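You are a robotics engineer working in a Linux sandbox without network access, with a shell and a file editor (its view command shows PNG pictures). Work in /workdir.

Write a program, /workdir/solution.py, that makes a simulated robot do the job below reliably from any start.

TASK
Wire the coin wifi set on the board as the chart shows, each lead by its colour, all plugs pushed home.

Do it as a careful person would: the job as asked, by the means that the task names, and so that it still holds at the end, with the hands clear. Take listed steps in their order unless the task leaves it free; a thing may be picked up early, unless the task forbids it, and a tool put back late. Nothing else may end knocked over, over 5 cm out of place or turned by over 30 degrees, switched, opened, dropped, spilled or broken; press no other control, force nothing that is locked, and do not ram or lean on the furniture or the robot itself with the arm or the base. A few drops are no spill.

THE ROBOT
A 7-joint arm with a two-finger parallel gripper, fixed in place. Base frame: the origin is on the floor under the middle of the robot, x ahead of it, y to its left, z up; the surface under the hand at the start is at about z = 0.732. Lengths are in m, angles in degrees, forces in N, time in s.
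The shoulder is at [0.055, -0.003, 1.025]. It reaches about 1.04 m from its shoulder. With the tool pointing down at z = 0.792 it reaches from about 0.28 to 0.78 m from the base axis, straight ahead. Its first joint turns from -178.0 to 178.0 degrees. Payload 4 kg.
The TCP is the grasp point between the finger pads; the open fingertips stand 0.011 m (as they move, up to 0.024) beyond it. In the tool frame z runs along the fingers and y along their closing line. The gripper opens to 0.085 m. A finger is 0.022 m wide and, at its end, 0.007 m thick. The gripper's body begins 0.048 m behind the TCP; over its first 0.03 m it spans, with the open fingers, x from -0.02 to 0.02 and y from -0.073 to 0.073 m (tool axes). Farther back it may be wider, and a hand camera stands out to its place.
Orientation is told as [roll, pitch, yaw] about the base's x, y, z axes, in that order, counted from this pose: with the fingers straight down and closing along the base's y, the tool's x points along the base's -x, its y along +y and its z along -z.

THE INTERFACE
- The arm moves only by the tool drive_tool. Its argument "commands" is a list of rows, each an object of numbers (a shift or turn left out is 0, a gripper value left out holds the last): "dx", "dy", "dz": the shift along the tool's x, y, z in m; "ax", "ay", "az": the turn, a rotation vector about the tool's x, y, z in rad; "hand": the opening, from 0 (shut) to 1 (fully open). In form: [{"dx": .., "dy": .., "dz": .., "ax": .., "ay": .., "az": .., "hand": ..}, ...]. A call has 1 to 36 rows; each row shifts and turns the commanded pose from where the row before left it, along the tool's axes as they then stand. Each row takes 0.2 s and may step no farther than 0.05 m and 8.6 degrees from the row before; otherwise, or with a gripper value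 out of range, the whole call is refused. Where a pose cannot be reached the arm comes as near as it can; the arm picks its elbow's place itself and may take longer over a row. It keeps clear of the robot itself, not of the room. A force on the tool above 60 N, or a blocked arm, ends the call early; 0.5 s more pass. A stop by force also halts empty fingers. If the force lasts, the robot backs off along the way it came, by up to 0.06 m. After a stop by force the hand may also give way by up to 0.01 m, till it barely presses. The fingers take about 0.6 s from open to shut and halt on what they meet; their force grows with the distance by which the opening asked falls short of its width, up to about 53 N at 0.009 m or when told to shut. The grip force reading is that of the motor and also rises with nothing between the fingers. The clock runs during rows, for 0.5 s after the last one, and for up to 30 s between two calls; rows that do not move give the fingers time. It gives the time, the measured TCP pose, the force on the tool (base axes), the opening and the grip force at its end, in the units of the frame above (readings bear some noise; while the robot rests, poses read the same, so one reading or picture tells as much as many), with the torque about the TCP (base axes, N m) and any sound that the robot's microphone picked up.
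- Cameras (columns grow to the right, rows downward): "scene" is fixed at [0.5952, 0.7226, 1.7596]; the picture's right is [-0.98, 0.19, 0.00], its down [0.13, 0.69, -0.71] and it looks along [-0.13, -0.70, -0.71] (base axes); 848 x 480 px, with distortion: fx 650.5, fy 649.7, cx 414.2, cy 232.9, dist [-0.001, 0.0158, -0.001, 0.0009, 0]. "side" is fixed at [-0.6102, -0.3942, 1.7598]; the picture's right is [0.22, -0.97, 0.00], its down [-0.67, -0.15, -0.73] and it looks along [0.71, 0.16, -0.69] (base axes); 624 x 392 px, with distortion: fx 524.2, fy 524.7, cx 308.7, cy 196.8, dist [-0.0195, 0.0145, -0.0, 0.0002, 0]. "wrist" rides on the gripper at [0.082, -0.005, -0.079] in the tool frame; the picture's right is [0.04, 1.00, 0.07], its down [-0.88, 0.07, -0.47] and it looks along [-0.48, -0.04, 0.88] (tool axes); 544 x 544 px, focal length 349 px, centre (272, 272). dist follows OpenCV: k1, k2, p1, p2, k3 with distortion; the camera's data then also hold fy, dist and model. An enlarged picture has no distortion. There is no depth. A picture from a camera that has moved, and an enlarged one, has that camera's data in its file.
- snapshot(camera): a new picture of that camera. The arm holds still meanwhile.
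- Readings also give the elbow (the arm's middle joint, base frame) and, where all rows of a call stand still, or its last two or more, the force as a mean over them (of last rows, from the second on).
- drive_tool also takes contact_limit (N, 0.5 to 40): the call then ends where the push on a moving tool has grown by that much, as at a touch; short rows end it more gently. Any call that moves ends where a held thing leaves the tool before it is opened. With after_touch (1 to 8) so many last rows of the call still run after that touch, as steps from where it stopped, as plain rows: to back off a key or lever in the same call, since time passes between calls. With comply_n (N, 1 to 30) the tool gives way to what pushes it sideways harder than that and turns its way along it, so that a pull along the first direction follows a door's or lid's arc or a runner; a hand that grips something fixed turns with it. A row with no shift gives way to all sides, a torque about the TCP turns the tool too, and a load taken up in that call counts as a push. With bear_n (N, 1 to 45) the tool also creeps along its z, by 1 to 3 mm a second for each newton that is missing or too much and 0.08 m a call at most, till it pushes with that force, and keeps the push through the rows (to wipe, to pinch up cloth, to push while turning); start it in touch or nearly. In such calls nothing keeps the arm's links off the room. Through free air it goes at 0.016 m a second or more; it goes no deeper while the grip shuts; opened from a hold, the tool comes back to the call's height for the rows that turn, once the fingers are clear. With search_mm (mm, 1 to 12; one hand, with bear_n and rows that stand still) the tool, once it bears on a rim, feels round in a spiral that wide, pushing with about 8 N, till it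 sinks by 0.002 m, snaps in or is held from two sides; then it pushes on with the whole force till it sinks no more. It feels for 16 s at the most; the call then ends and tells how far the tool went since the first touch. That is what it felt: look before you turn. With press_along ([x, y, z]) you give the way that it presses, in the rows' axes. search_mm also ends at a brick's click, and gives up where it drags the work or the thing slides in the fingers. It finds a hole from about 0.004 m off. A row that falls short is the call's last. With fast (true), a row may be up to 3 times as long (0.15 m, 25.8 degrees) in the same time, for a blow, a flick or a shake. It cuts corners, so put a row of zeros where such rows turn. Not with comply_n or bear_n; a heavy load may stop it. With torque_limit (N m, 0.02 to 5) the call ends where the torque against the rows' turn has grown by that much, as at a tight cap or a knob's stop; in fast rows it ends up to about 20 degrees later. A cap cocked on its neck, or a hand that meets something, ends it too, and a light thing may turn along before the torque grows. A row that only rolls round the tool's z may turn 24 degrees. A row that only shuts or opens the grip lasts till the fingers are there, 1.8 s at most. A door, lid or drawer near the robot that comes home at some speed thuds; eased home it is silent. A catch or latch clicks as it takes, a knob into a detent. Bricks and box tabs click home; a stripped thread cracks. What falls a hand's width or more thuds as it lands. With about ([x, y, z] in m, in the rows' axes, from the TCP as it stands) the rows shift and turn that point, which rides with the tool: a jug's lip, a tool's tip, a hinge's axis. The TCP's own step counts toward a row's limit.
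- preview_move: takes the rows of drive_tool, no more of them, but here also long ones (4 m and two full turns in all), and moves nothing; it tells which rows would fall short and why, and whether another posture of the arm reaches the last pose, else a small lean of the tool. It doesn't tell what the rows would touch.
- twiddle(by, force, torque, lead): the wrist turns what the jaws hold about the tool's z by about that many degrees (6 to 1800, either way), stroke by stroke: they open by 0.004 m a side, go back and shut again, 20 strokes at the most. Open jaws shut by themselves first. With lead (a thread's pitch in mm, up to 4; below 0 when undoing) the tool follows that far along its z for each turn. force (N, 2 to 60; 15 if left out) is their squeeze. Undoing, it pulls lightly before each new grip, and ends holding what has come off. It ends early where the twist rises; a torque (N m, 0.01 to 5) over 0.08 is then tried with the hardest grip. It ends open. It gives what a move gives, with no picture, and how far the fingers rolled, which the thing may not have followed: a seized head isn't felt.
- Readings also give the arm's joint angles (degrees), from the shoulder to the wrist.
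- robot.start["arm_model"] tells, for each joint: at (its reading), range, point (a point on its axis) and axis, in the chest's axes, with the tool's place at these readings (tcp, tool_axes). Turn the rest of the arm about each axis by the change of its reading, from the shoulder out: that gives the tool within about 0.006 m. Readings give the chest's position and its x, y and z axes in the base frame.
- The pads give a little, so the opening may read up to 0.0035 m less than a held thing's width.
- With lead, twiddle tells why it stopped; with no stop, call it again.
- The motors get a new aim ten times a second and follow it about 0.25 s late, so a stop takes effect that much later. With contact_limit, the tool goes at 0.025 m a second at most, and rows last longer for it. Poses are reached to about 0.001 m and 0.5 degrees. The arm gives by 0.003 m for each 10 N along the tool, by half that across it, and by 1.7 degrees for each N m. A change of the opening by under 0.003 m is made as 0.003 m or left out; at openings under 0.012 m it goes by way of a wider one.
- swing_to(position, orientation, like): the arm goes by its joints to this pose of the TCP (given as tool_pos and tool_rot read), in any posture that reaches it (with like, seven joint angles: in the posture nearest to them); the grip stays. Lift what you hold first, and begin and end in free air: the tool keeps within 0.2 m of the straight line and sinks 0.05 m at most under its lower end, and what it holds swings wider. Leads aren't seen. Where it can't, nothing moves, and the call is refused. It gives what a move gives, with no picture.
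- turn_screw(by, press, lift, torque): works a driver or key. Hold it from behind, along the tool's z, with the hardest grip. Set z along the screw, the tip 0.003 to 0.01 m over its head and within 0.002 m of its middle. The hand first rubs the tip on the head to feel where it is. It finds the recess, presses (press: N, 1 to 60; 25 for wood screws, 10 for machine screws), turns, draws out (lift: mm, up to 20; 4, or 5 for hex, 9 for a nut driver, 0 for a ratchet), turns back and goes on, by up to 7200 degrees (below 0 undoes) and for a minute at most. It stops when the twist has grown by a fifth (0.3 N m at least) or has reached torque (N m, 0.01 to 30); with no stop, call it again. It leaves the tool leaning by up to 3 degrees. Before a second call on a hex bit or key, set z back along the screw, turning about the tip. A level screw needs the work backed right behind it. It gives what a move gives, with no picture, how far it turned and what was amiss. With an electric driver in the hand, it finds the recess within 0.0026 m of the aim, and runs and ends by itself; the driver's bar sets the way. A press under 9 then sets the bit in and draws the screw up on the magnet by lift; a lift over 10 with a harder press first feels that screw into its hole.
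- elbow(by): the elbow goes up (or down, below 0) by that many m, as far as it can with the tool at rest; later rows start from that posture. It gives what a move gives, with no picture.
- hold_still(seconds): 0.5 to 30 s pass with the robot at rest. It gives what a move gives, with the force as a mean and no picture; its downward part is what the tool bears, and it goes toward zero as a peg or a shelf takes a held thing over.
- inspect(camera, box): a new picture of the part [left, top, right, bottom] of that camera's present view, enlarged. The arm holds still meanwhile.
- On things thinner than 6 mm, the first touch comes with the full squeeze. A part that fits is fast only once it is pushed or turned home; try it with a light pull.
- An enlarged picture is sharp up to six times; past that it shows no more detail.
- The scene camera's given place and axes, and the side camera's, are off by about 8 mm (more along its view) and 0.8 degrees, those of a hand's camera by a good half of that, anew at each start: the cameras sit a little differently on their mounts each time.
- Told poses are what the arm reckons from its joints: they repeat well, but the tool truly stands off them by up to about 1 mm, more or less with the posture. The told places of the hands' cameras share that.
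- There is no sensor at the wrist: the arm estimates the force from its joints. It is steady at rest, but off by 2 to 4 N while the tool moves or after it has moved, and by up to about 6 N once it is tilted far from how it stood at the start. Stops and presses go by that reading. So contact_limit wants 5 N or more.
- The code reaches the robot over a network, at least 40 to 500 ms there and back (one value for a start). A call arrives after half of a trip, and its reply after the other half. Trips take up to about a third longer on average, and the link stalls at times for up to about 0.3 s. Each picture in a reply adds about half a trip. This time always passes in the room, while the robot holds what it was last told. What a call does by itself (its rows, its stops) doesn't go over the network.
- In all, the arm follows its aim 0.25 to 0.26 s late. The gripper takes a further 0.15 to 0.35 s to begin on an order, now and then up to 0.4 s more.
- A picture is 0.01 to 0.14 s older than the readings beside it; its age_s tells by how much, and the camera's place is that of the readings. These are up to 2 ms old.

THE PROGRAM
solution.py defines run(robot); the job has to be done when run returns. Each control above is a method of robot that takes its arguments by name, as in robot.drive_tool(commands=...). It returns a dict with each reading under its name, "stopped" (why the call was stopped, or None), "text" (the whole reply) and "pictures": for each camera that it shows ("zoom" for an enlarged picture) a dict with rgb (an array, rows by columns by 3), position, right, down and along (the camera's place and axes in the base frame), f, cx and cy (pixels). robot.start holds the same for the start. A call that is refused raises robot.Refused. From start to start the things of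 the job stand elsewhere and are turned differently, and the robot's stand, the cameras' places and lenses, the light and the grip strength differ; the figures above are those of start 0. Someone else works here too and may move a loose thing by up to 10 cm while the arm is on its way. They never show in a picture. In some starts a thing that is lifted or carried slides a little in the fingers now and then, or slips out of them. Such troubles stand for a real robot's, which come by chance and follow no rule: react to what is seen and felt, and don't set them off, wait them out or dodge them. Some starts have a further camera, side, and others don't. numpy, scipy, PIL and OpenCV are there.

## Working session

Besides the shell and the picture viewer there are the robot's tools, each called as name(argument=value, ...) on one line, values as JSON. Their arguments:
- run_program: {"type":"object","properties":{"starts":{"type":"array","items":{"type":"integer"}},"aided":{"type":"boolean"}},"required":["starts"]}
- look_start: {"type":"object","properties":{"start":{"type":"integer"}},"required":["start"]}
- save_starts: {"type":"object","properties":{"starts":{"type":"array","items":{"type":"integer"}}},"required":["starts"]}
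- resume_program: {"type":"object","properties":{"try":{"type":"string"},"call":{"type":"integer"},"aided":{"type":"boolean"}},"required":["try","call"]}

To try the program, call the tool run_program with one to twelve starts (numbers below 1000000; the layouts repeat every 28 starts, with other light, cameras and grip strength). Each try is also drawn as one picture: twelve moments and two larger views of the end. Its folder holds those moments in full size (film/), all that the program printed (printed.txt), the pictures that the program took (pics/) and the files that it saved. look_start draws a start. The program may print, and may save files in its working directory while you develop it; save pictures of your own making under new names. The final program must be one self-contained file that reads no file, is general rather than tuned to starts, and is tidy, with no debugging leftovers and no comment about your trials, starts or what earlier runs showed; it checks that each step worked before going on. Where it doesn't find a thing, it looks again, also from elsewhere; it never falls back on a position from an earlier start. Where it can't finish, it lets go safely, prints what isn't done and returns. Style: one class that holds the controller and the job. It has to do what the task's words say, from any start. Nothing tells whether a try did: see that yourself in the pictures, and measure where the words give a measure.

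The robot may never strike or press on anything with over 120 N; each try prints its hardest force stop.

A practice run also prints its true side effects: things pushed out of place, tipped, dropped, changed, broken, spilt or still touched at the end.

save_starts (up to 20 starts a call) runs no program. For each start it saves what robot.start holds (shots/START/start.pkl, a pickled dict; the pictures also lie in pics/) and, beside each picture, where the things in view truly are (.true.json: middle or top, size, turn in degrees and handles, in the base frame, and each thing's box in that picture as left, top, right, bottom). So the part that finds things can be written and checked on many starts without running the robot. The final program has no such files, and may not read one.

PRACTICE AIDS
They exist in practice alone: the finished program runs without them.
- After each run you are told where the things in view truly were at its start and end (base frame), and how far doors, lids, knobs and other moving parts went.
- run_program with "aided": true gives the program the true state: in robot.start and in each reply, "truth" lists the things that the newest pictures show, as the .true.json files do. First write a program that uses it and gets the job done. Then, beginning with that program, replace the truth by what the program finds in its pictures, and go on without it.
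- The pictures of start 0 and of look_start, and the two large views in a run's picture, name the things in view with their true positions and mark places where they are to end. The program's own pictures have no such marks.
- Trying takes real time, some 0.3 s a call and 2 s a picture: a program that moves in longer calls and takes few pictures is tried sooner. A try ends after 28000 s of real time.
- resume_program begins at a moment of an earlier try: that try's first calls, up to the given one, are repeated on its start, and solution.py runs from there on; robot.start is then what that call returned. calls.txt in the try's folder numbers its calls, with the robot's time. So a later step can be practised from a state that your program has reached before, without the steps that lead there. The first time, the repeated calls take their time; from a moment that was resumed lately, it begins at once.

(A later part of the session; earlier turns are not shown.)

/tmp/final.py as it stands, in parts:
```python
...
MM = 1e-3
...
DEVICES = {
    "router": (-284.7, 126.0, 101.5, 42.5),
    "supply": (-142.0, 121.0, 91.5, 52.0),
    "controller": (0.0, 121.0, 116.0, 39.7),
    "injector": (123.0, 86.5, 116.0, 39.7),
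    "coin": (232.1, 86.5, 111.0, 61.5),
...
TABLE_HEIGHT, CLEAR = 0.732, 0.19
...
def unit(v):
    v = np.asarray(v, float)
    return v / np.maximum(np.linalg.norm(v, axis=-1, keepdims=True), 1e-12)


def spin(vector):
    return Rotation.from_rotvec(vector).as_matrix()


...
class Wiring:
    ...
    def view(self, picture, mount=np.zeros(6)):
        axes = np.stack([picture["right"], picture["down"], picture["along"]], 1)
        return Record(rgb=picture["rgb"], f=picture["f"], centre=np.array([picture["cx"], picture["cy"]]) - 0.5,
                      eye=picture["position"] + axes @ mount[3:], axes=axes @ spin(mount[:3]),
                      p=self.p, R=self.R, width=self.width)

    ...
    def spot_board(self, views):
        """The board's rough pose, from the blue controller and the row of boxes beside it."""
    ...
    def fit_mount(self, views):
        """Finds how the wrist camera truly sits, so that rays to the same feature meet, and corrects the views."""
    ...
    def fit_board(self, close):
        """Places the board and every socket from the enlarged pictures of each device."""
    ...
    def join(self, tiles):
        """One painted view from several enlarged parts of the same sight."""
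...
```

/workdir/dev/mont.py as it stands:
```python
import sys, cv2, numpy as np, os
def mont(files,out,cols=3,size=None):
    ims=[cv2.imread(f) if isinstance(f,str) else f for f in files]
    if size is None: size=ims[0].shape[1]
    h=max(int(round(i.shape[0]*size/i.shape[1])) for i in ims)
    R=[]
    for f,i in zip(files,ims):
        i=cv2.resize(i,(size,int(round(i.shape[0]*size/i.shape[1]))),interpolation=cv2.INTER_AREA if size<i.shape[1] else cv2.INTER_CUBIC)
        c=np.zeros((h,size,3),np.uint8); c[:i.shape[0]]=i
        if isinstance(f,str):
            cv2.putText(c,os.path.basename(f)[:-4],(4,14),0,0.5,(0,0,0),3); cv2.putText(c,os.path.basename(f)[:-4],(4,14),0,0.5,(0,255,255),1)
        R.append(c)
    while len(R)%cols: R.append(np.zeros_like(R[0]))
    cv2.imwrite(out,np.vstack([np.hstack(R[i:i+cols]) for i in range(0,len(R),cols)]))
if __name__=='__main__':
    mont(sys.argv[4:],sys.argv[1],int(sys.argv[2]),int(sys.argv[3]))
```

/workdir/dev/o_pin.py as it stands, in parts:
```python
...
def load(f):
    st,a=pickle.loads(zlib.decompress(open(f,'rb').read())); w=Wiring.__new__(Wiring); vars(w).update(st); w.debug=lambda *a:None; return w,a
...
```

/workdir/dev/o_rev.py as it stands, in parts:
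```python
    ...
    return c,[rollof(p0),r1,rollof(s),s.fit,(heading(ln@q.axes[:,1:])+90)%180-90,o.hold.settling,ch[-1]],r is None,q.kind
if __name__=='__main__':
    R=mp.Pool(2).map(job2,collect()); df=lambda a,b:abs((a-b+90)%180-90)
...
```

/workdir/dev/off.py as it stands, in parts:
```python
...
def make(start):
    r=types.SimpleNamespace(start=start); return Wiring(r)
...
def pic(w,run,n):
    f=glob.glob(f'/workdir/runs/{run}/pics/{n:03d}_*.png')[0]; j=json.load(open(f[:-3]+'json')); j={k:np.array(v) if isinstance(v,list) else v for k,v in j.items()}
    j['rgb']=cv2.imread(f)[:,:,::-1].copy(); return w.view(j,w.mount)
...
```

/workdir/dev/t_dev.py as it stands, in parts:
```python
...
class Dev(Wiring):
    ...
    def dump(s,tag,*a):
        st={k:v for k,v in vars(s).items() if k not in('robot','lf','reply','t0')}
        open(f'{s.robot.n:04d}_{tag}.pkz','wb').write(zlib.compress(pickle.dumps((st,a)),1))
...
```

View /workdir/runs/023_start142/film.png

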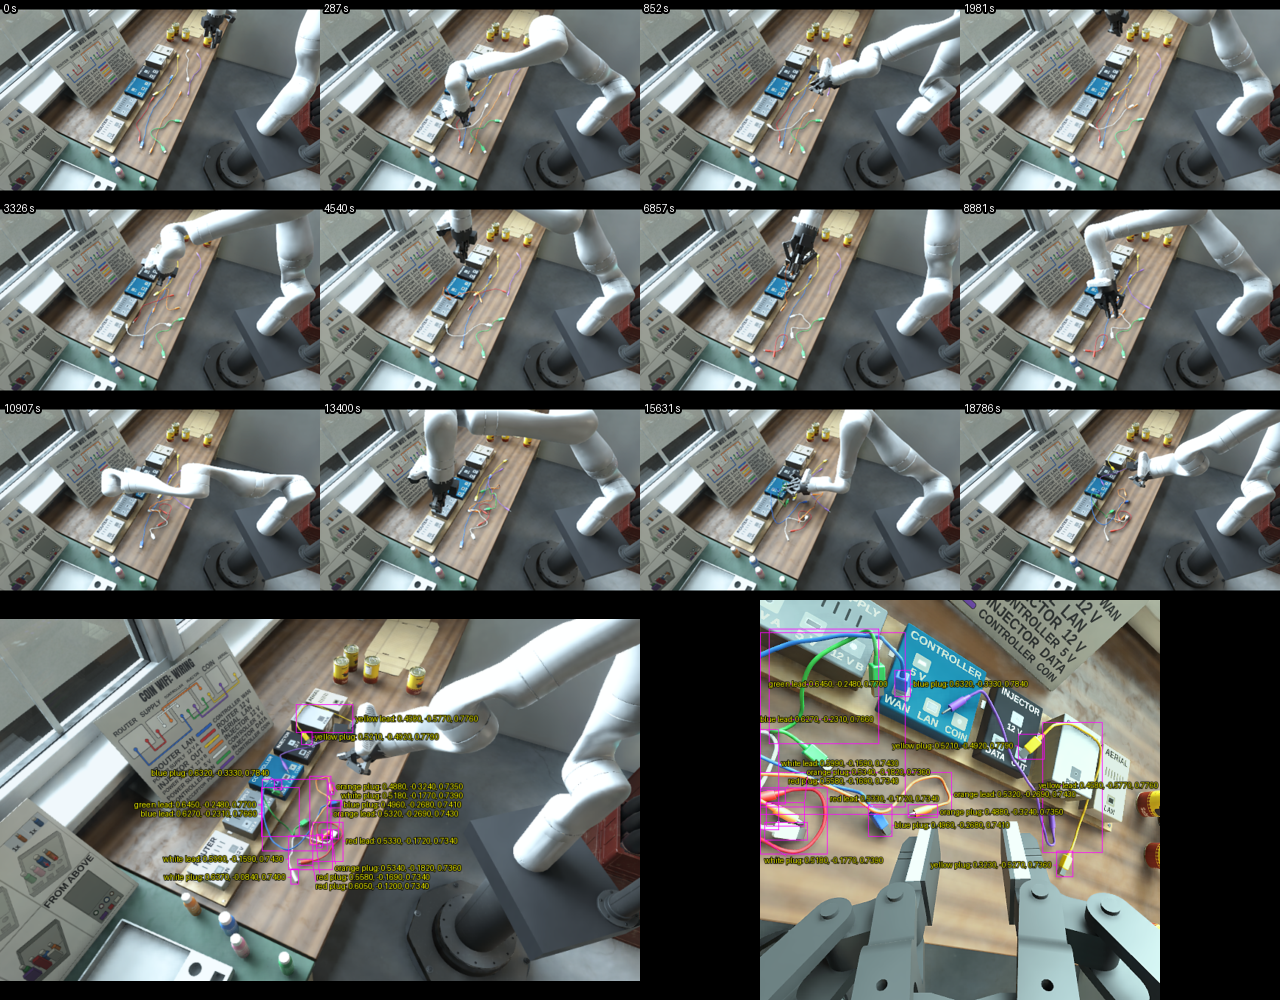

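```bash
cd /workdir && ls runs/023_start142 && ls runs/023_start142/pics | wc -l && ls runs/023_start142/pics | head -90 | tr '\n' ' '; head -30 runs/023_start142/printed.txt; head -70 runs/023_start142/calls.txt | cut -c1-150; ls dev; df -h . | tail -1
```

```text
calls.txt
film
film.png
pics
printed.txt
solution.py
7068
000_scene.json 000_scene.png 000_side.json 000_side.png 000_wrist.json 000_wrist.png 006_wrist.json 006_wrist.png 010_wrist.json 010_wrist.png 011_zoom.json 011_zoom.png 012_zoom.json 012_zoom.png 015_wrist.json 015_wrist.png 016_zoom.json 016_zoom.png 017_zoom.json 017_zoom.png 021_wrist.json 021_wrist.png 022_zoom.json 022_zoom.png 023_zoom.json 023_zoom.png 027_wrist.json 027_wrist.png 028_zoom.json 028_zoom.png 029_zoom.json 029_zoom.png 032_wrist.json 032_wrist.png 033_zoom.json 033_zoom.png 034_zoom.json 034_zoom.png 038_wrist.json 038_wrist.png 039_zoom.json 039_zoom.png 040_zoom.json 040_zoom.png 044_wrist.json 044_wrist.png 045_zoom.json 045_zoom.png 046_zoom.json 046_zoom.png 049_wrist.json 049_wrist.png 050_zoom.json 050_zoom.png 051_zoom.json 051_zoom.png 055_wrist.json 055_wrist.png 056_zoom.json 056_zoom.png 057_zoom.json 057_zoom.png 061_zoom.json 061_zoom.png 062_zoom.json 062_zoom.png 065_zoom.json 065_zoom.png 066_zoom.json 066_zoom.png 070_zoom.json 070_zoom.png 071_zoom.json 071_zoom.png 074_zoom.json 074_zoom.png 075_zoom.json 075_zoom.png 079_zoom.json 079_zoom.png 080_zoom.json 080_zoom.png 083_zoom.json 083_zoom.png 084_zoom.json 084_zoom.png 087_zoom.json 087_zoom.png 088_zoom.json 088_zoom.png Setback: its plug did not lie so that it could be taken.
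Setback: its plug did not lie so that it could be taken.
Setback: the plug has moved.
Setback: the plug has moved.
Setback: the plug has moved.
Setback: the plug has moved.
Setback: the plug did not go in.
Setback: the plug has moved.
Setback: the plug has moved.
Setback: the plug has moved.
Setback: the plug has moved.
Setback: the plug has moved.
Setback: the plug has moved.
Setback: the plug has moved.
Setback: its loose plug was not to be seen.
Setback: the plug has moved.
Setback: the plug has moved.
Setback: the plug has moved.
Setback: the plug has moved.
Setback: the plug has moved.
Setback: the plug has moved.
Setback: the plug has moved.
Setback: the plug has moved.
Setback: the plug has moved.
Setback: the plug has moved.
Setback: the plug has moved.
Setback: the plug has moved.
Setback: the plug has moved.
Setback: the plug has moved.
Setback: the plug has moved.
1 1.4 s drive_tool
2 2.9 s preview_move
3 5.9 s drive_tool
4 8.8 s drive_tool
5 8.9 s snapshot
6 10.5 s preview_move
7 13.8 s drive_tool
8 13.9 s snapshot
9 14.1 s inspect
10 14.3 s inspect
11 14.6 s preview_move
12 17.3 s drive_tool
13 17.5 s snapshot
14 17.7 s inspect
15 17.9 s inspect
16 18.1 s preview_move
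17 21.1 s drive_tool
18 21.2 s snapshot
19 21.4 s inspect
20 21.7 s inspect
21 26.3 s swing_to
22 27.5 s drive_tool
23 27.6 s snapshot
24 27.8 s inspect
25 28.1 s inspect
26 28.3 s preview_move
27 30.5 s drive_tool
28 30.7 s snapshot
29 30.9 s inspect
30 31.1 s inspect
31 31.3 s preview_move
32 33.9 s drive_tool
33 34.0 s snapshot
34 34.2 s inspect
35 34.5 s inspect
36 34.7 s preview_move
37 37.1 s drive_tool
38 37.2 s snapshot
39 37.5 s inspect
40 37.7 s inspect
41 37.9 s preview_move
42 40.1 s drive_tool
43 40.3 s snapshot
44 40.5 s inspect
45 40.7 s inspect
46 40.9 s preview_move
47 44.0 s drive_tool
48 44.1 s snapshot
49 44.3 s inspect
50 44.5 s inspect
51 56.3 s swing_to
52 57.6 s drive_tool
53 57.9 s inspect
54 58.1 s inspect
55 58.3 s preview_move
56 60.2 s drive_tool
57 60.3 s inspect
58 60.5 s inspect
59 60.7 s preview_move
60 63.0 s drive_tool
61 63.1 s inspect
62 63.4 s inspect
63 63.6 s preview_move
64 66.0 s drive_tool
65 66.1 s inspect
66 66.4 s inspect
67 66.6 s preview_move
68 69.0 s drive_tool
69 69.1 s inspect
70 69.3 s inspect
ba0.py
base.py
boards.pkl
boards.py
d1.pkl
d12.pkl
d15.pkl
d2.pkl
d20.pkl
e1.py
e2.py
e3.py
e3lib.py
e4.py
ed.py
grip.py
he0.npy
main.py
mont.py
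o_cal.py
o_chk.py
o_chk2.py
o_cl.py
o_dim.py
o_fing.py
o_fit.py
o_free.py
o_grip.py
o_hand.py
o_hov.py
o_hue.py
o_hue2.py
o_ini.py
o_mask.py
o_obs.py
o_pin.py
o_plan.py
o_press.py
o_refit.py
o_rev.py
o_roll.py
o_sec.py
o_slip.py
o_spot.py
o_st.py
o_stress.py
o_sv.py
o_tint.py
o_tr.py
o_wh.py
o_why.py
o_yaw.py
off.py
ortho0.py
ortho1.py
t_collect.py
t_dev.py
t_res.py
x1.py
x2.py
x3.py
x4.py
x5.py
/dev/vda        252G   29G   53G  36% /
```

```bash
cd /workdir && cat dev/off.py; cat dev/o_cal.py; cat dev/boards.py; cat dev/t_dev.py | head -80; nproc
```

```text
import sys,os,glob,pickle,time,types
sys.path.insert(0,'/workdir/dev')
import numpy as np,cv2
from mont import mont
np.set_printoptions(suppress=True,linewidth=200,precision=3)
src=''.join(open(f).read() for f in sorted(glob.glob('/workdir/parts/p*.py')))
open('/workdir/dev/main.py','w').write(src)
from main import *
def make(start):
    r=types.SimpleNamespace(start=start); return Wiring(r)
PAL=dict(white=(255,255,255),orange=(0,140,255),red=(0,0,255),green=(0,255,0),purple=(255,0,200),yellow=(0,255,255),blue=(255,80,0))
def loadd(i):
    D=pickle.load(open(f'/workdir/dev/d{i}.pkl','rb')); w=make(D['start']); w.__dict__.update(D['state']); return w,D
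def maskim(v):
    im=(cv2.resize(flat(v),v.layers['red'].shape).mean(-1,keepdims=True).repeat(3,-1)*0.35).astype(np.uint8)
    for c,m in v.layers.items(): im[m>150]=PAL[c]
    return im
def drawplug(w,v,p,im=None):
    im=v.rgb[:,:,::-1].copy() if im is None else im
    for x in w.project(v,w.silhouette(v,p)[0]): cv2.circle(im,tuple((x*4).astype(int)),5,(0,0,0),-1,cv2.LINE_AA,2)
    h=cv2.convexHull(w.project(v,p.middle+w.scale*w.shapes[p.kind][3]@p.axes.T).astype(np.int32)); cv2.polylines(im,[h],True,(0,0,255),1)
    return im
def flat(v):
    if not hasattr(v,'tiles'): return v.rgb[:,:,::-1].copy()
    n=len(v.layers['red']); im=np.zeros((n,n,3),np.uint8)
    for t in v.tiles:
        w=cv2.warpAffine(t.rgb[:,:,::-1],np.c_[np.eye(2)*v.f/t.f,v.centre-t.centre*v.f/t.f],(n,n)); im=np.where(im.any(-1,keepdims=True),im,w)
    return im
import zlib
_st=pickle.load(open('/workdir/shots/0/start.pkl','rb'))
def ld(f):
    st,a=pickle.loads(zlib.decompress(open(f if f[0]=='/' else '/workdir/runs/'+f,'rb').read())); w=make(_st); w.__dict__.update(st); w.debug=lambda *a:None; return w,a
def files(run,tag): return sorted(glob.glob(f'/workdir/runs/{run}/*_{tag}.pkz'))
def cloud(w,p,L,r=0.05,n=300):
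    ims=[]
    a=unit(p.axis*[1,1,0]); A=np.stack([a,np.cross(Z,a),Z],1)
    for k in (1,2):
        im=np.full((n if k==1 else n//2,n,3),60,np.uint8); c0=np.array([n/2,len(im)/2+(k-1)*40])
        for c,P in L.items():
            q=(P-p.middle)@A; q=q[(abs(q)<r).all(1)]
            for x in (c0+q[:,[0,k]]*[1,-1]*n/2/r).astype(int): cv2.circle(im,tuple(x.tolist()),1,PAL[c],-1)
        for part in w.shapes[p.kind]:
            q=(w.scale*part@p.axes.T)@A; cv2.polylines(im,[cv2.convexHull((c0+q[:,[0,k]]*[1,-1]*n/2/r).astype(np.int32))],True,(0,0,0),1)
        ims.append(im)
    return np.vstack(ims)
import json
def pic(w,run,n):
    f=glob.glob(f'/workdir/runs/{run}/pics/{n:03d}_*.png')[0]; j=json.load(open(f[:-3]+'json')); j={k:np.array(v) if isinstance(v,list) else v for k,v in j.items()}
    j['rgb']=cv2.imread(f)[:,:,::-1].copy(); return w.view(j,w.mount)
def ortho(w,V,x=(-0.42,0.5),y=(-0.32,0.08),px=0.0012,z=0.003):
    xs=np.arange(*x,px); ys=np.arange(y[1],y[0],-px)
    P=w.origin+xs[None,:,None]*w.axes[:,0]+ys[:,None,None]*w.axes[:,1]+z*Z
    out=np.zeros(P.shape,np.uint8); best=np.full(P.shape[:2],9.)
    for v in V:
        for t in getattr(v,'tiles',[v]):
            c,ins=w.sample(t.rgb,w.project(t,P)); h=w.sample(w.outline(t,w.hand_boxes(t.width)[:9],t.p,t.R).astype(np.uint8),w.project(t,P))[0]
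            d=np.linalg.norm((P-t.eye)[...,:2],axis=-1); m=ins&(h==0)&(d<best); out[m]=c[m][:,::-1]; best[m]=d[m]
    return out
_lab={}
def labels(w,run):
    if run not in _lab:
        ns=sorted(int(os.path.basename(f).split('_')[0]) for f in glob.glob(f'/workdir/runs/{run}/pics/0[0-6]?_zoom.png'))[:18]
        V=[pic(w,run,n) for n in ns]; names=list(DEVICES)
        close={names[2*k+j]:V[6*k+j:6*k+6:2] for k in range(3) for j in range(2)}
        _lab[run]=np.vstack([w.lettering(n,close[n]) for n in names[1:4]])
    w.labels=_lab[run]
def repaint(w,V): return [w.join([w.paint(t) for t in v.tiles]) if hasattr(v,'tiles') else w.paint(v) for v in V]
from off import *
ims=[]
for i in (1,2,12,15,20):
    D=pickle.load(open(f'runs/007_start{i}/data.pkl','rb')); w=make(D['start']); w.origin,w.axes,w.scale=D['board']
    t=time.time(); w.fit_mount([v for n,v in D['cal']]); w.spot_board([v for n,v in D['cal'] if n is None]); o=w.origin; A=w.axes
    tz=np.median([t['foot_top_z'][0] for t in D['truth'] if 'plug' in t['name']])
    ok=w.fit_board({n:[v for k,v in D['cal'] if k==n] for n in DEVICES})
    print(i,ok,(w.origin-o)@A*1000,w.scale,(w.origin[2]-tz)*1000,time.time()-t); print((w.note[:,:2].T*1000).round(1))
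    for v in D['sur']+[v for t,vs in D['close'] for v in vs]: v.eye,v.axes=v.eye+v.axes@w.mount[3:],v.axes@spin(w.mount[:3])
    del D['cal']; w.robot=None; w.reply=None; D['state']=w.__dict__; pickle.dump(D,open(f'dev/d{i}.pkl','wb'))
    if i in (1,12,20): ims+=[vs[0].rgb[:,:,::-1].copy() for t,vs in D['close']]
mont(ims,'pics/a.png',8,220)
import sys; sys.path.insert(0,'dev')
from base import *
import os, json
DEV=[(-285.7,126,101.5,42.5),(-142.6,121,91.5,52),(0,121,116,39.7),(123,86.5,116,38.7),(232.3,86.5,111,61.5),(338.2,76.5,120.5,46)]
def samp(c,P):
    uv=proj(c,P); h,w=c['rgb'].shape[:2]; ok=(uv[...,0]>0)&(uv[...,0]<w-1)&(uv[...,1]>0)&(uv[...,1]<h-1)&((P-c['position'])@c['along']>0)
    return cv2.remap(c['rgb'],uv[...,0].astype(np.float32),uv[...,1].astype(np.float32),cv2.INTER_LINEAR),ok
res={}; ims=[]
for i in range(28):
    if not os.path.exists(f'shots/{i}/start.pkl'): continue
    s=pickle.load(open(f'shots/{i}/start.pkl','rb'))
    T=json.load(open(f'shots/{i}/pics/000_scene.true.json'))['things']; tz=np.median([t['foot_top_z'][0] for t in T if 'plug' in t['name']])
    xs=np.arange(-0.4,1.0,0.004); ys=np.arange(-1.0,0.7,0.004); X,Y=np.meshgrid(xs,ys)
    best=[]
    for nm,c in s['pictures'].items():
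        im,ok=samp(c,np.stack([X,Y,X*0+tz+0.04],-1)); f=im.astype(float)
        m=ok&((f[...,2]-f[...,0])/(f.sum(-1)+20)>(0.24 if nm=='wrist' else 0.15))
        m=cv2.morphologyEx(cv2.morphologyEx(m.astype(np.uint8),cv2.MORPH_CLOSE,np.ones((5,5))),cv2.MORPH_OPEN,np.ones((5,5)))
        n,lab,st,ce=cv2.connectedComponentsWithStats(m)
        for k in range(1,n):
            if not 300<st[k,4]<2500: continue
            o=np.array([xs[0]+ce[k,0]*0.004,ys[0]+ce[k,1]*0.004])
            if not 0.4<np.linalg.norm(o)<0.9: continue
            best.append(o)
    def score(p):
        o=np.r_[p[:2],tz]; u=np.array([np.cos(p[2]),np.sin(p[2]),0]); n=np.cross([0,0,1],u); g=np.linspace(-.45,.45,7); tot=0
        for nm,c in s['pictures'].items():
            Pi=[];Po=[]
            for (x,w,d,h) in DEV:
                for sx,sy,nx,ny in [(g,g*0+.5,0,1),(g,g*0-.5,0,-1),(g*0+.5,g,1,0),(g*0-.5,g,-1,0)]:
                    P=o+((x+sx*w)[:,None]*u+(sy*d)[:,None]*n+[0,0,h])/1000*p[3]; e=(nx*u+ny*n)*0.005
                    Pi.append(P-e);Po.append(P+e)
            a,ok=samp(c,np.array(Pi)); b,ok2=samp(c,np.array(Po))
            d=(np.log(a+15.)-np.log(b+15.))*(ok&ok2)[...,None]
            tot+=np.minimum(np.linalg.norm(d.mean(1),axis=-1),0.9).sum()
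        return -tot
    from scipy.optimize import minimize
    C=sorted((score([o[0],o[1],a,1]),o[0],o[1],a) for o in best for a in np.arctan2(o[1],o[0])-np.pi/2+np.radians(np.arange(-40,41,2)))
    r=min((minimize(score,[*c[1:],1],method='Nelder-Mead',options=dict(initial_simplex=np.r_[[[*c[1:],1]],[*c[1:],1]+np.diag([.012,.012,.03,-.02])],maxfev=150)) for c in C[:4]),key=lambda r:r.fun)
    p=r.x; o=np.r_[p[:2],tz]; u=np.array([np.cos(p[2]),np.sin(p[2]),0]); n=np.cross([0,0,1],u)
    sh=np.array([0.06,0,0])-o; res[i]=(o,u,p[3])
    print(i,round(r.fun,1),'n az',round(np.degrees(np.arctan2(n[1],n[0]))),'shoulder u,n',round(sh@u,3),round(sh@n,3),'scale',round(p[3],3),'tool',((s['tool_pos']-o)@np.stack([u,n],1)).round(2))
    XX,YY=np.meshgrid(np.arange(-0.6,0.6,0.0032),np.arange(0.2,-0.42,-0.0032)); ims.append(samp(s['pictures']['side'],o+XX[...,None]*u+YY[...,None]*n+[0,0,0.005])[0][:,:,::-1].copy())
    cv2.putText(ims[-1],str(i),(5,20),0,0.7,(0,255,255),2)
pickle.dump(res,open('dev/boards.pkl','wb'))
from mont import mont
mont(ims,'pics/a.png',5)


import pickle, time, traceback, zlib
cv2.setNumThreads(1)
np.set_printoptions(suppress=True, linewidth=220, precision=1)
PAL = dict(white=(255,255,255),orange=(0,140,255),red=(0,0,255),green=(0,255,0),purple=(255,0,200),yellow=(0,255,255),blue=(255,80,0))
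WALL=4800
class Counter:
    def __init__(s, robot): s.r=robot; s.n=0; s.t0=time.time(); s.start=robot.start; s.Refused=robot.Refused; s.log=None; s.truth=[]
    def __getattr__(s, name):
        def f(**kw):
            s.n+=1
            if time.time()-s.t0>WALL: raise KeyboardInterrupt('wall')
            try: o=getattr(s.r,name)(**kw)
            except s.Refused as e:
                s.log('REFUSED',name,str(e)[:150]); raise
            if name!='preview_move':
                if o.get('stopped') and 'contact_limit' not in kw: s.log('STOP',name,o['stopped'][:150],o.get('joint angles'))
                for k in o:
                    if 'reach' in k: s.log('REACH',o[k],o.get('joint angles'))
                    if 'heard' in k: s.log('heard',name,o[k])
                if o.get('truth'): s.truth=o['truth']
                if name=='elbow': s.log('elbow',s.j,o.get('joint angles'))
                s.j=o.get('joint angles')
            elif 'fall short' in o['text']: print(s.n,o['text'][:400].replace('\n',' '),file=open('prev.txt','a'))
            return o
        return f
class Dev(Wiring):
    def __init__(s, robot):
        s.t0=time.time(); s.lf=open('log.txt','w'); r=Counter(robot); r.log=s.log; super().__init__(r)
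    def log(s,*a):
        print(f"{s.robot.n} t{s.reply['time']:.0f}",*a,file=s.lf,flush=True)
    def dump(s,tag,*a):
        st={k:v for k,v in vars(s).items() if k not in('robot','lf','reply','t0')}
        open(f'{s.robot.n:04d}_{tag}.pkz','wb').write(zlib.compress(pickle.dumps((st,a)),1))
    def flat(s,v):
        if not hasattr(v,'tiles'): return v.rgb[:,:,::-1].copy()
        n=len(v.layers['red']); im=np.zeros((n,n,3),np.uint8)
        for t in v.tiles:
            w=cv2.warpAffine(t.rgb[:,:,::-1],np.c_[np.eye(2)*v.f/t.f,v.centre-t.centre*v.f/t.f],(n,n)); im=np.where(im.any(-1,keepdims=True),im,w)
        return im
    def draw(s,v,p,im=None,col=(0,0,0)):
        im=s.flat(v) if im is None else im
        for x in s.project(v,s.silhouette(v,p)[0]): cv2.circle(im,tuple((x*4).astype(int).tolist()),5,col,-1,cv2.LINE_AA,2)
        h=cv2.convexHull(s.project(v,p.middle+s.scale*s.shapes[p.kind][3]@p.axes.T).astype(np.int32)); cv2.polylines(im,[h],True,col,1)
        return im
    def save(s,tag,ims): cv2.imwrite(f'{s.robot.n:04d}_{tag}.jpg',np.hstack(ims))
    def pl(s,p): return f"{p.colour} {p.kind} {s.local(p.middle)*1000} yaw {heading(p.axis@s.axes):.0f} pitch {np.degrees(np.arcsin(p.axis[2])):.0f}"+(f" roll {np.degrees(np.arcsin(p.axes[2,1])):.0f} fit {p.fit:.2f}" if hasattr(p,'fit') else f" score {p.score:.2f}")
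    def tr(s,p):
        ce=p.middle+p.axis*(PLUGS[p.kind][5]-9)/2000*s.scale
        for t in s.robot.truth:
            if t['name']==p.colour+' plug' and np.linalg.norm(t['centre']-ce)<0.03:
                return f" TRUE err {(ce-t['centre'])@p.axes*1000} yaw {(heading(p.axis)-t['yaw']-90+180)%360-180:.1f} tilt {np.degrees(np.arcsin(p.axis[2]))+90-t['tilt']:.1f} ({t['tilt']})"
        return ''
    def debug(s,tag,*a):
        try: s.dbg(tag,*a)
        except Exception: s.log('DEBUG FAIL',tag,traceback.format_exc())
    def dbg(s,tag,*a):
        if tag=='survey':
            V,L,P=a; s.log(tag,len(V),' | '.join(s.pl(p) for p in P)); s.dump(tag,*a); ims=[]
            for v in V[1::2]:
                im=s.flat(v)
                for p in P:
                    u,w=s.project(v,np.array([p.middle+.02*p.axis,p.middle+0.045*p.axis])).astype(int).tolist(); cv2.arrowedLine(im,u,w,(255,255,0),2)
                ims.append(im[:660])
            s.save(tag,ims)
        elif tag=='measure':
            V,p=a; s.log(tag,s.pl(p),s.tr(p)); s.save(tag,[s.draw(v,p) for v in V]); s.dump(tag,*a)
        elif tag=='plan':
            p,so,L,O,o=a; s.dump(tag,p,so,L,o)
            s.log(tag,so,len(O),f'NONE best {O[0].cost if O else 9:.1f}' if o is None else f"cost {o.cost:.2f} slant {np.degrees(np.arccos(o.hold.R[:,2]@p.axis)):.0f} clutter {o.hold.clutter:.1f} open {o.hold.opening*1000:.0f} room {o.hold.room*1000:.1f} rolls {np.array(o.rolls)} swerve {o.swerve:.0f} n {len(o.route)} cam {'B' if o.hold.R[:,0]@p.axis<0 else 'A'} yz {o.hold.R[2,1]:.2f}")
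        elif tag=='pre':
            v,seen,p=a; s.log(tag,f'{seen.fit:.2f}',(seen.middle-p.middle)@p.axes*1000,'twist',round(heading(seen.axes[:,1]@p.axes[:,1:]))); s.save(tag,[s.draw(v,seen)])
        elif tag=='grip':
            h,held=a; s.log(tag,f'w {s.width*1000:.1f} gap {h.gap*1000:.1f} dp',(s.p-h.p)*1000,s.force)
        elif tag=='hand':
            v,p,h=a; s.log(tag,f'{p.fit:.2f} w {s.width*1000:.1f}',((p.middle-s.p)@s.R-h.middle)@h.axes*1000,np.degrees(Rotation.from_matrix(h.axes.T@s.R.T@p.axes).as_rotvec()),s.tr(p),s.joints.round(),s.force); s.save(tag,[s.draw(v,p)]); s.dump(tag,*a)
        elif tag=='search':
            d,f,m=a; s.log(tag,f'depth {d*1000:.1f}',f@s.axes,m@s.axes*1000,{k:v for k,v in s.reply.items() if k not in s.robot.start and k not in('heard','truth','force mean')},s.reply['stopped'])
        elif tag=='pinch':
2
```

```bash
cd /workdir/dev && cat > o_mount.py <<'E'
from off import *
def calviews(w,run):
    fs=sorted(glob.glob(f'/workdir/runs/{run}/pics/0[0-9][0-9]_*.png'))
    seq=[(int(os.path.basename(f)[:3]),os.path.basename(f)[4:-4]) for f in fs]
    seq=[s for s in seq if s[0]>0]
    kinds=''.join(k[0] for n,k in seq); i=kinds.find('wzz'*9)
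    if i<0: return None
    V=[pic(w,run,n) for n,k in seq[i:i+27]]
    names=list(DEVICES); wide=V[::3]
    close={names[2*k+j]:V[9*k+1+j:9*k+9:3] for k in range(3) for j in range(2)}
    return wide,close
if __name__=='__main__':
  for run in sys.argv[1:]:
    run=os.path.basename(run)
    w=make(_st); w.debug=lambda *a:None
    r=calviews(w,run)
    if not r: print(run,'none'); continue
    wide,close=r
    w.fit_mount(wide+sum(close.values(),[]))
    ok=w.spot_board(wide) and w.fit_board(close)
    print(run,np.degrees(w.mount[:3]).round(2),(w.mount[3:]*1000).round(1),ok,w.origin.round(4),round(w.scale,3),flush=True)
E
python3 o_mount.py ../runs/023_*
```

```text
Traceback (most recent call last):
  File "/workdir/dev/o_mount.py", line 15, in <module>
    w=make(_st); w.debug=lambda *a:None
           ^^^
NameError: name '_st' is not defined
```

```bash
cd /workdir/dev && sed -i 's/^from off import \*/from off import *\nfrom off import _st/' o_mount.py && python3 o_mount.py ../runs/023_*
```

```text
023_start132 [ 0.57 -0.12  0.52] [-1.6  1.4  3. ] True [ 0.518 -0.518  0.725] 0.949
023_start133 [-0.03  0.06 -0.19] [ 0.1  8.1 -0.2] True [ 0.573 -0.334  0.727] 0.942
023_start134 [ 0.14 -0.2   0.09] [-3.1 -1.7 10. ] True [ 0.643 -0.023  0.739] 0.973
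023_start135 [ 0.74 -0.05 -0.4 ] [ 3.  -0.1  9.9] True [ 0.51  -0.354  0.735] 0.971
023_start136 [ 0.53 -0.43  0.24] [ 0.9  2.3 -1.7] True [ 0.426 -0.497  0.735] 0.969
023_start137 [ 0.24 -0.91 -0.52] [1.5 1.5 1.7] False [ 0.475 -0.522  0.737] 0.948
023_start138 [ 0.12  0.2  -0.47] [ -2.2  -2.3 -10.6] True [ 0.505 -0.531  0.73 ] 0.985
023_start139 [ 0.24  0.07 -0.32] [-1.3 -0.3  1.3] True [ 0.634 -0.079  0.737] 0.955
023_start141 [-0.46  0.11 -0.29] [ 2.  -1.1 -1.6] True [ 0.504 -0.389  0.728] 0.962
023_start142 [ 0.89 -0.51 -0.35] [ 2.3 10.  -4.8] True [ 0.625 -0.382  0.729] 0.969
023_start143 [-0.32 -0.05 -0.39] [ 0.1  2.7 -6.5] True [ 0.458 -0.503  0.73 ] 1.003
```

```bash
cd /workdir && sed -n 70,330p runs/023_start142/calls.txt | awk '{printf "%s:%s ", $1, substr($4,1,3)}'; echo; ls runs/023_start142/pics/*.png | xargs -n1 basename | sort -n | sed -n 28,110p | tr '\n' ' '; cd runs/023_start142/pics; python3 /workdir/dev/mont.py /workdir/pics/a.png 6 270 $(ls *.png | sort -n | sed -n 5,31p)
```

```text
70:ins 71:pre 72:dri 73:ins 74:ins 75:pre 76:dri 77:ins 78:ins 79:pre 80:dri 81:dri 82:ins 83:pre 84:dri 85:ins 86:pre 87:dri 88:ins 89:pre 90:dri 91:ins 92:pre 93:dri 94:ins 95:pre 96:dri 97:ins 98:pre 99:dri 100:ins 101:pre 102:dri 103:ins 104:pre 105:dri 106:ins 107:pre 108:dri 109:dri 110:ins 111:pre 112:dri 113:ins 114:pre 115:dri 116:ins 117:pre 118:dri 119:pre 120:dri 121:dri 122:dri 123:dri 124:dri 125:dri 126:dri 127:dri 128:dri 129:dri 130:dri 131:dri 132:pre 133:dri 134:dri 135:ins 136:ins 137:pre 138:dri 139:ins 140:ins 141:pre 142:dri 143:ins 144:ins 145:pre 146:dri 147:ins 148:pre 149:dri 150:ins 151:pre 152:dri 153:ins 154:pre 155:dri 156:ins 157:pre 158:dri 159:ins 160:pre 161:dri 162:ins 163:pre 164:dri 165:ins 166:pre 167:dri 168:ins 169:pre 170:dri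 171:ins 172:pre 173:dri 174:ins 175:pre 176:dri 177:ins 178:pre 179:dri 180:ins 181:pre 182:dri 183:ins 184:pre 185:dri 186:ins 187:pre 188:dri 189:ins 190:pre 191:dri 192:pre 193:dri 194:dri 195:dri 196:dri 197:dri 198:dri 199:dri 200:dri 201:dri 202:dri 203:dri 204:dri 205:dri 206:pre 207:dri 208:ins 209:ins 210:pre 211:dri 212:ins 213:ins 214:pre 215:dri 216:ins 217:ins 218:pre 219:dri 220:ins 221:ins 222:pre 223:dri 224:ins 225:ins 226:pre 227:dri 228:ins 229:ins 230:pre 231:dri 232:ins 233:ins 234:pre 235:dri 236:ins 237:pre 238:dri 239:ins 240:pre 241:dri 242:ins 243:pre 244:dri 245:pre 246:dri 247:dri 248:dri 249:dri 250:dri 251:dri 252:ins 253:dri 254:pre 255:dri 256:dri 257:ins 258:ins 259:pre 260:dri 261:ins 262:ins 263:pre 264:dri 265:ins 266:ins 267:pre 268:dri 269:ins 270:pre 271:dri 272:ins 273:pre 274:dri 275:ins 276:pre 277:dri 278:pre 279:dri 280:dri 281:dri 282:dri 283:dri 284:dri 285:ins 286:dri 287:pre 288:dri 289:ins 290:ins 291:pre 292:dri 293:ins 294:ins 295:pre 296:dri 297:ins 298:ins 299:pre 300:dri 301:ins 302:ins 303:pre 304:dri 305:ins 306:ins 307:pre 308:dri 309:ins 310:ins 311:pre 312:dri 313:ins 314:ins 315:pre 316:dri 317:ins 318:pre 319:dri 320:ins 321:pre 322:dri 323:ins 324:pre 325:dri 326:pre 327:dri 328:dri 329:dri 330:dri 
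051_zoom.png 055_wrist.png 056_zoom.png 057_zoom.png 061_zoom.png 062_zoom.png 065_zoom.png 066_zoom.png 070_zoom.png 071_zoom.png 074_zoom.png 075_zoom.png 079_zoom.png 080_zoom.png 083_zoom.png 084_zoom.png 087_zoom.png 088_zoom.png 095_zoom.png 098_zoom.png 102_zoom.png 105_zoom.png 109_zoom.png 112_zoom.png 116_zoom.png 119_zoom.png 122_zoom.png 127_zoom.png 131_zoom.png 134_zoom.png 159_zoom.png 160_zoom.png 163_zoom.png 164_zoom.png 168_zoom.png 169_zoom.png 172_zoom.png 175_zoom.png 179_zoom.png 182_zoom.png 185_zoom.png 188_zoom.png 192_zoom.png 195_zoom.png 198_zoom.png 201_zoom.png 204_zoom.png 208_zoom.png 211_zoom.png 214_zoom.png 217_zoom.png 240_zoom.png 241_zoom.png 244_zoom.png 245_zoom.png 249_zoom.png 250_zoom.png 253_zoom.png 254_zoom.png 257_zoom.png 258_zoom.png 261_zoom.png 262_zoom.png 265_zoom.png 266_zoom.png 270_zoom.png 273_zoom.png 276_zoom.png 287_zoom.png 292_zoom.png 293_zoom.png 297_zoom.png 298_zoom.png 301_zoom.png 302_zoom.png 305_zoom.png 308_zoom.png 311_zoom.png 322_zoom.png 327_zoom.png 328_zoom.png 331_zoom.png 332_zoom.png 
```

View /workdir/pics/a.png

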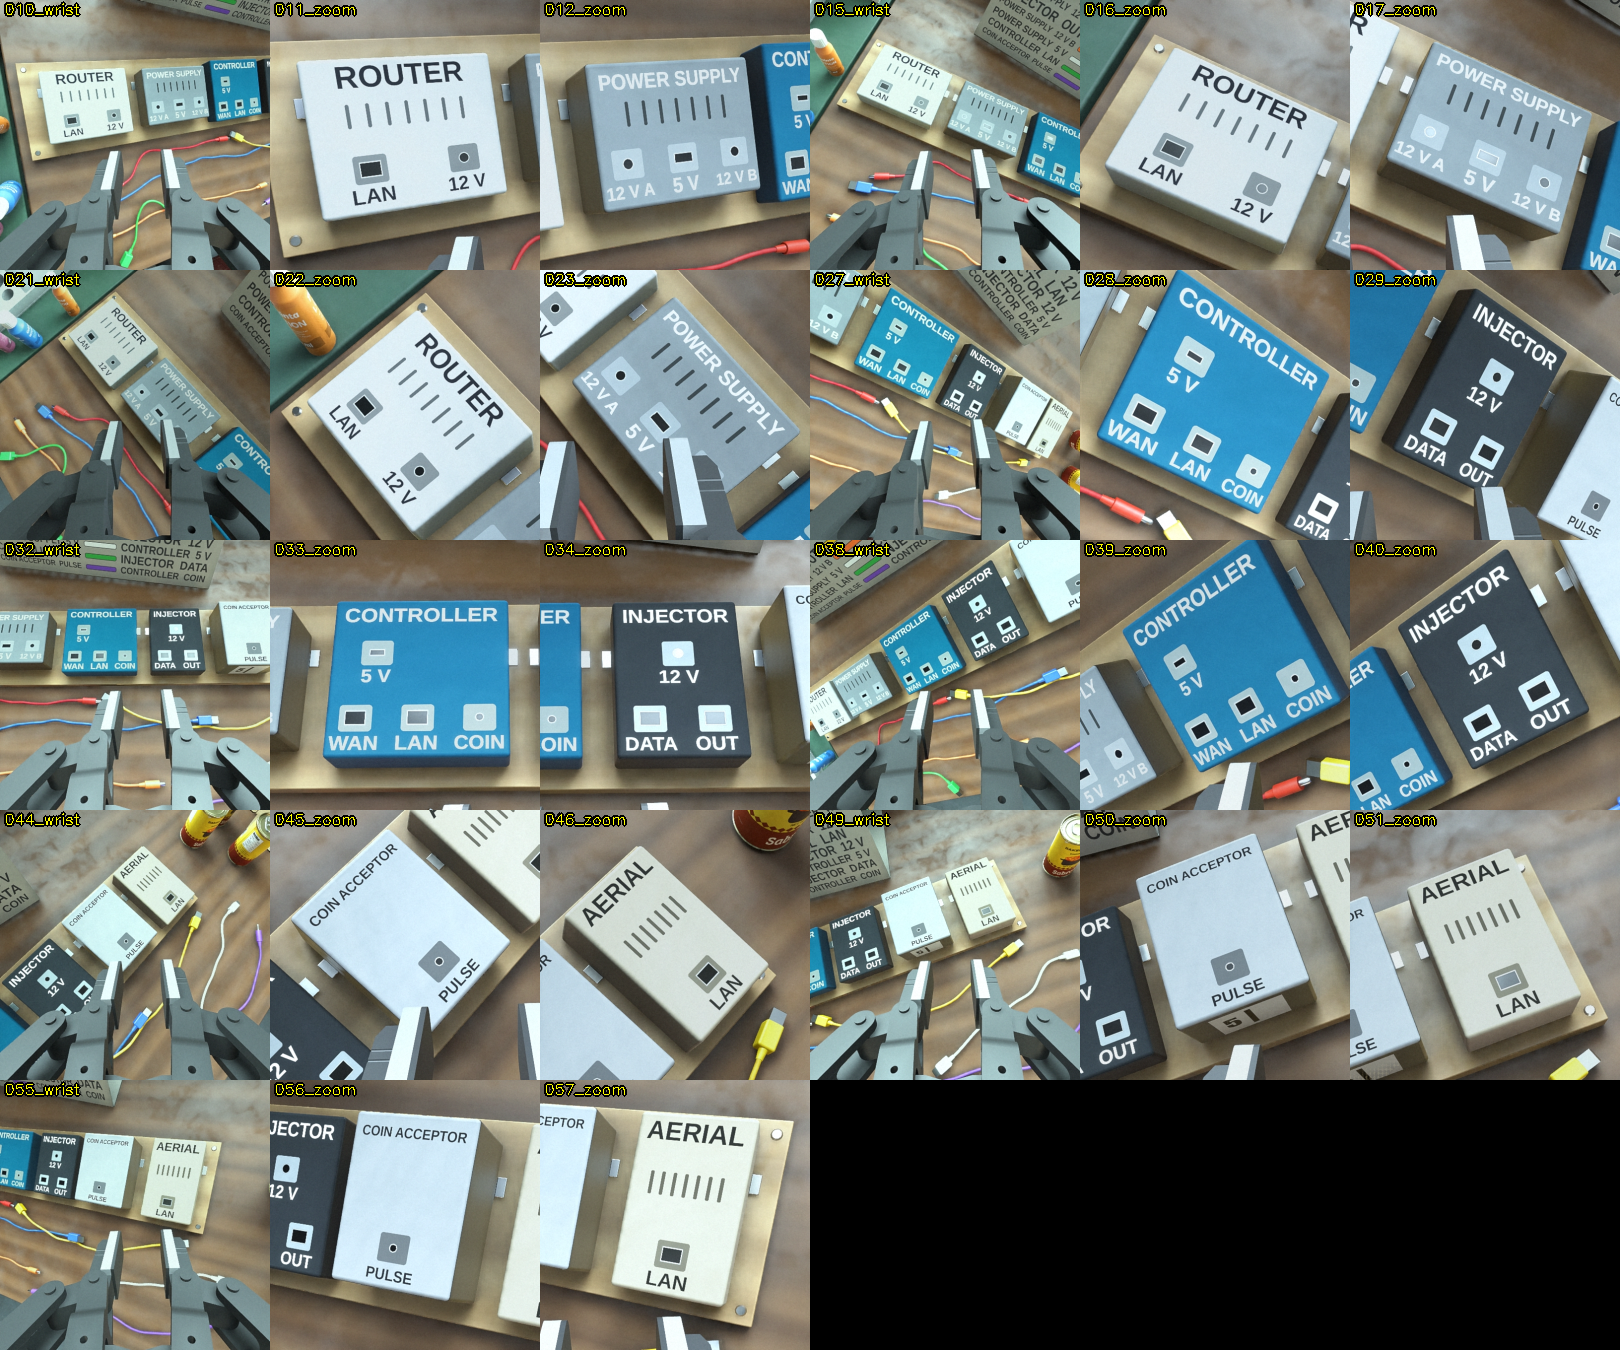

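```bash
cd /workdir/dev && cat > o_mount2.py <<'E'
from o_mount import *
from off import _st
def matches(w,views):
    sift = cv2.SIFT_create(700, enable_precise_upscale=True)
    features = [sift.detectAndCompute(cv2.cvtColor(view.rgb, cv2.COLOR_RGB2GRAY), None) for view in views]
    index, sights = [], []
    for i, j in itertools.combinations(range(len(views)), 2):
        if 0.03 < np.linalg.norm(views[i].eye - views[j].eye) < 0.33 and min(len(features[k][0]) for k in (i, j)) > 2:
            for best, second in cv2.BFMatcher().knnMatch(features[i][1], features[j][1], k=2):
                if best.distance < 0.7 * second.distance:
                    index.append((i, j))
                    sights.append([w.rays(views[k], features[k][0][n].pt) @ views[k].axes for k, n in ((i, best.queryIdx), (j, best.trainIdx))])
    return np.array(index),np.array(sights),np.array([v.axes for v in views]),np.array([v.eye for v in views])
def meet(M,mount):
    index,sights,axes,eyes=M
    rays = ((axes @ spin(mount[:3]))[index] @ sights[..., None])[..., 0]
    starts = (eyes + axes @ mount[3:])[index]
    normal, base = np.cross(rays[:, 0], rays[:, 1]), starts[:, 1] - starts[:, 0]
    depth = (np.cross(base, rays[:, 1]) * normal).sum(1) / (normal ** 2).sum(1)
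    return (base * unit(normal)).sum(1) / MM, starts[:, 0, 2] + depth * rays[:, 0, 2]
def getM(run):
    f=f'/workdir/dev/cal/{run}.pkl'
    if os.path.exists(f): return pickle.load(open(f,'rb'))
    w=make(_st); r=calviews(w,run)
    if not r: return None
    M=matches(w,r[0]+sum(r[1].values(),[])); os.makedirs('cal',exist_ok=True); pickle.dump(M,open(f,'wb')); return M
def show(m): return f"{np.degrees(m[:3]).round(2)} {(m[3:]*1000).round(1)}"
if __name__=='__main__':
  for run in sys.argv[1:]:
    run=os.path.basename(run); M=getM(run)
    if M is None: continue
    gap,h=meet(M,np.zeros(6)); keep=(abs(gap)<15)&(abs(h-TABLE_HEIGHT-0.05)<0.1); M=(M[0][keep],M[1][keep],*M[2:])
    out=[]
    for sched in ((1.5,0.25),(8,3,1,0.25)):
        m=np.zeros(6)
        for s in sched: r=least_squares(lambda m:meet(M,m)[0],m,loss='cauchy',f_scale=s,x_scale=MM); m=r.x
        g=meet(M,m)[0]; out.append(f"{show(m)} med {np.median(abs(g)):.2f} cost {r.cost:.0f}")
    print(run[4:],len(keep),keep.sum(),' | '.join(out),flush=True)
E
python3 o_mount2.py ../runs/023_*
```

```text
start132 13431 5337 [ 0.57 -0.12  0.52] [-1.6  1.4  3. ] med 0.31 cost 232 | [ 0.57 -0.12  0.52] [-1.6  1.4  3. ] med 0.31 cost 232
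start133 14645 6305 [-0.03  0.06 -0.19] [ 0.1  8.1 -0.2] med 0.18 cost 183 | [-0.03  0.06 -0.19] [ 0.1  8.1 -0.2] med 0.18 cost 183
start134 13080 6620 [ 0.14 -0.2   0.09] [-3.1 -1.7 10. ] med 0.25 cost 236 | [ 0.14 -0.2   0.09] [-3.1 -1.7 10. ] med 0.25 cost 236
start135 12968 5177 [ 0.74 -0.05 -0.4 ] [ 3.  -0.1  9.9] med 0.26 cost 215 | [ 0.74 -0.05 -0.4 ] [ 3.  -0.1  9.9] med 0.26 cost 215
start136 14772 6340 [ 0.53 -0.43  0.24] [ 0.9  2.3 -1.7] med 0.27 cost 249 | [ 0.53 -0.43  0.24] [ 0.9  2.3 -1.7] med 0.27 cost 249
start137 10918 4704 [ 0.24 -0.91 -0.52] [1.5 1.5 1.7] med 0.82 cost 354 | [ 0.24 -0.91 -0.52] [1.5 1.5 1.7] med 0.82 cost 354
start138 15902 6514 [ 0.12  0.2  -0.47] [ -2.2  -2.3 -10.6] med 0.31 cost 274 | [ 0.12  0.2  -0.47] [ -2.2  -2.3 -10.6] med 0.31 cost 274
start139 13495 6421 [ 0.24  0.07 -0.32] [-1.3 -0.3  1.3] med 0.23 cost 215 | [ 0.24  0.07 -0.32] [-1.3 -0.3  1.3] med 0.23 cost 215
start141 18113 6566 [-0.46  0.11 -0.29] [ 2.  -1.1 -1.6] med 0.15 cost 175 | [-0.46  0.11 -0.29] [ 2.  -1.1 -1.6] med 0.15 cost 175
start142 13252 5865 [ 0.89 -0.51 -0.35] [ 2.3 10.  -4.8] med 0.96 cost 515 | [ 0.89 -0.51 -0.35] [ 2.3 10.  -4.8] med 0.96 cost 515
start143 16022 5817 [-0.32 -0.05 -0.39] [ 0.1  2.7 -6.5] med 0.29 cost 240 | [-0.32 -0.05 -0.39] [ 0.1  2.7 -6.5] med 0.29 cost 240
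```

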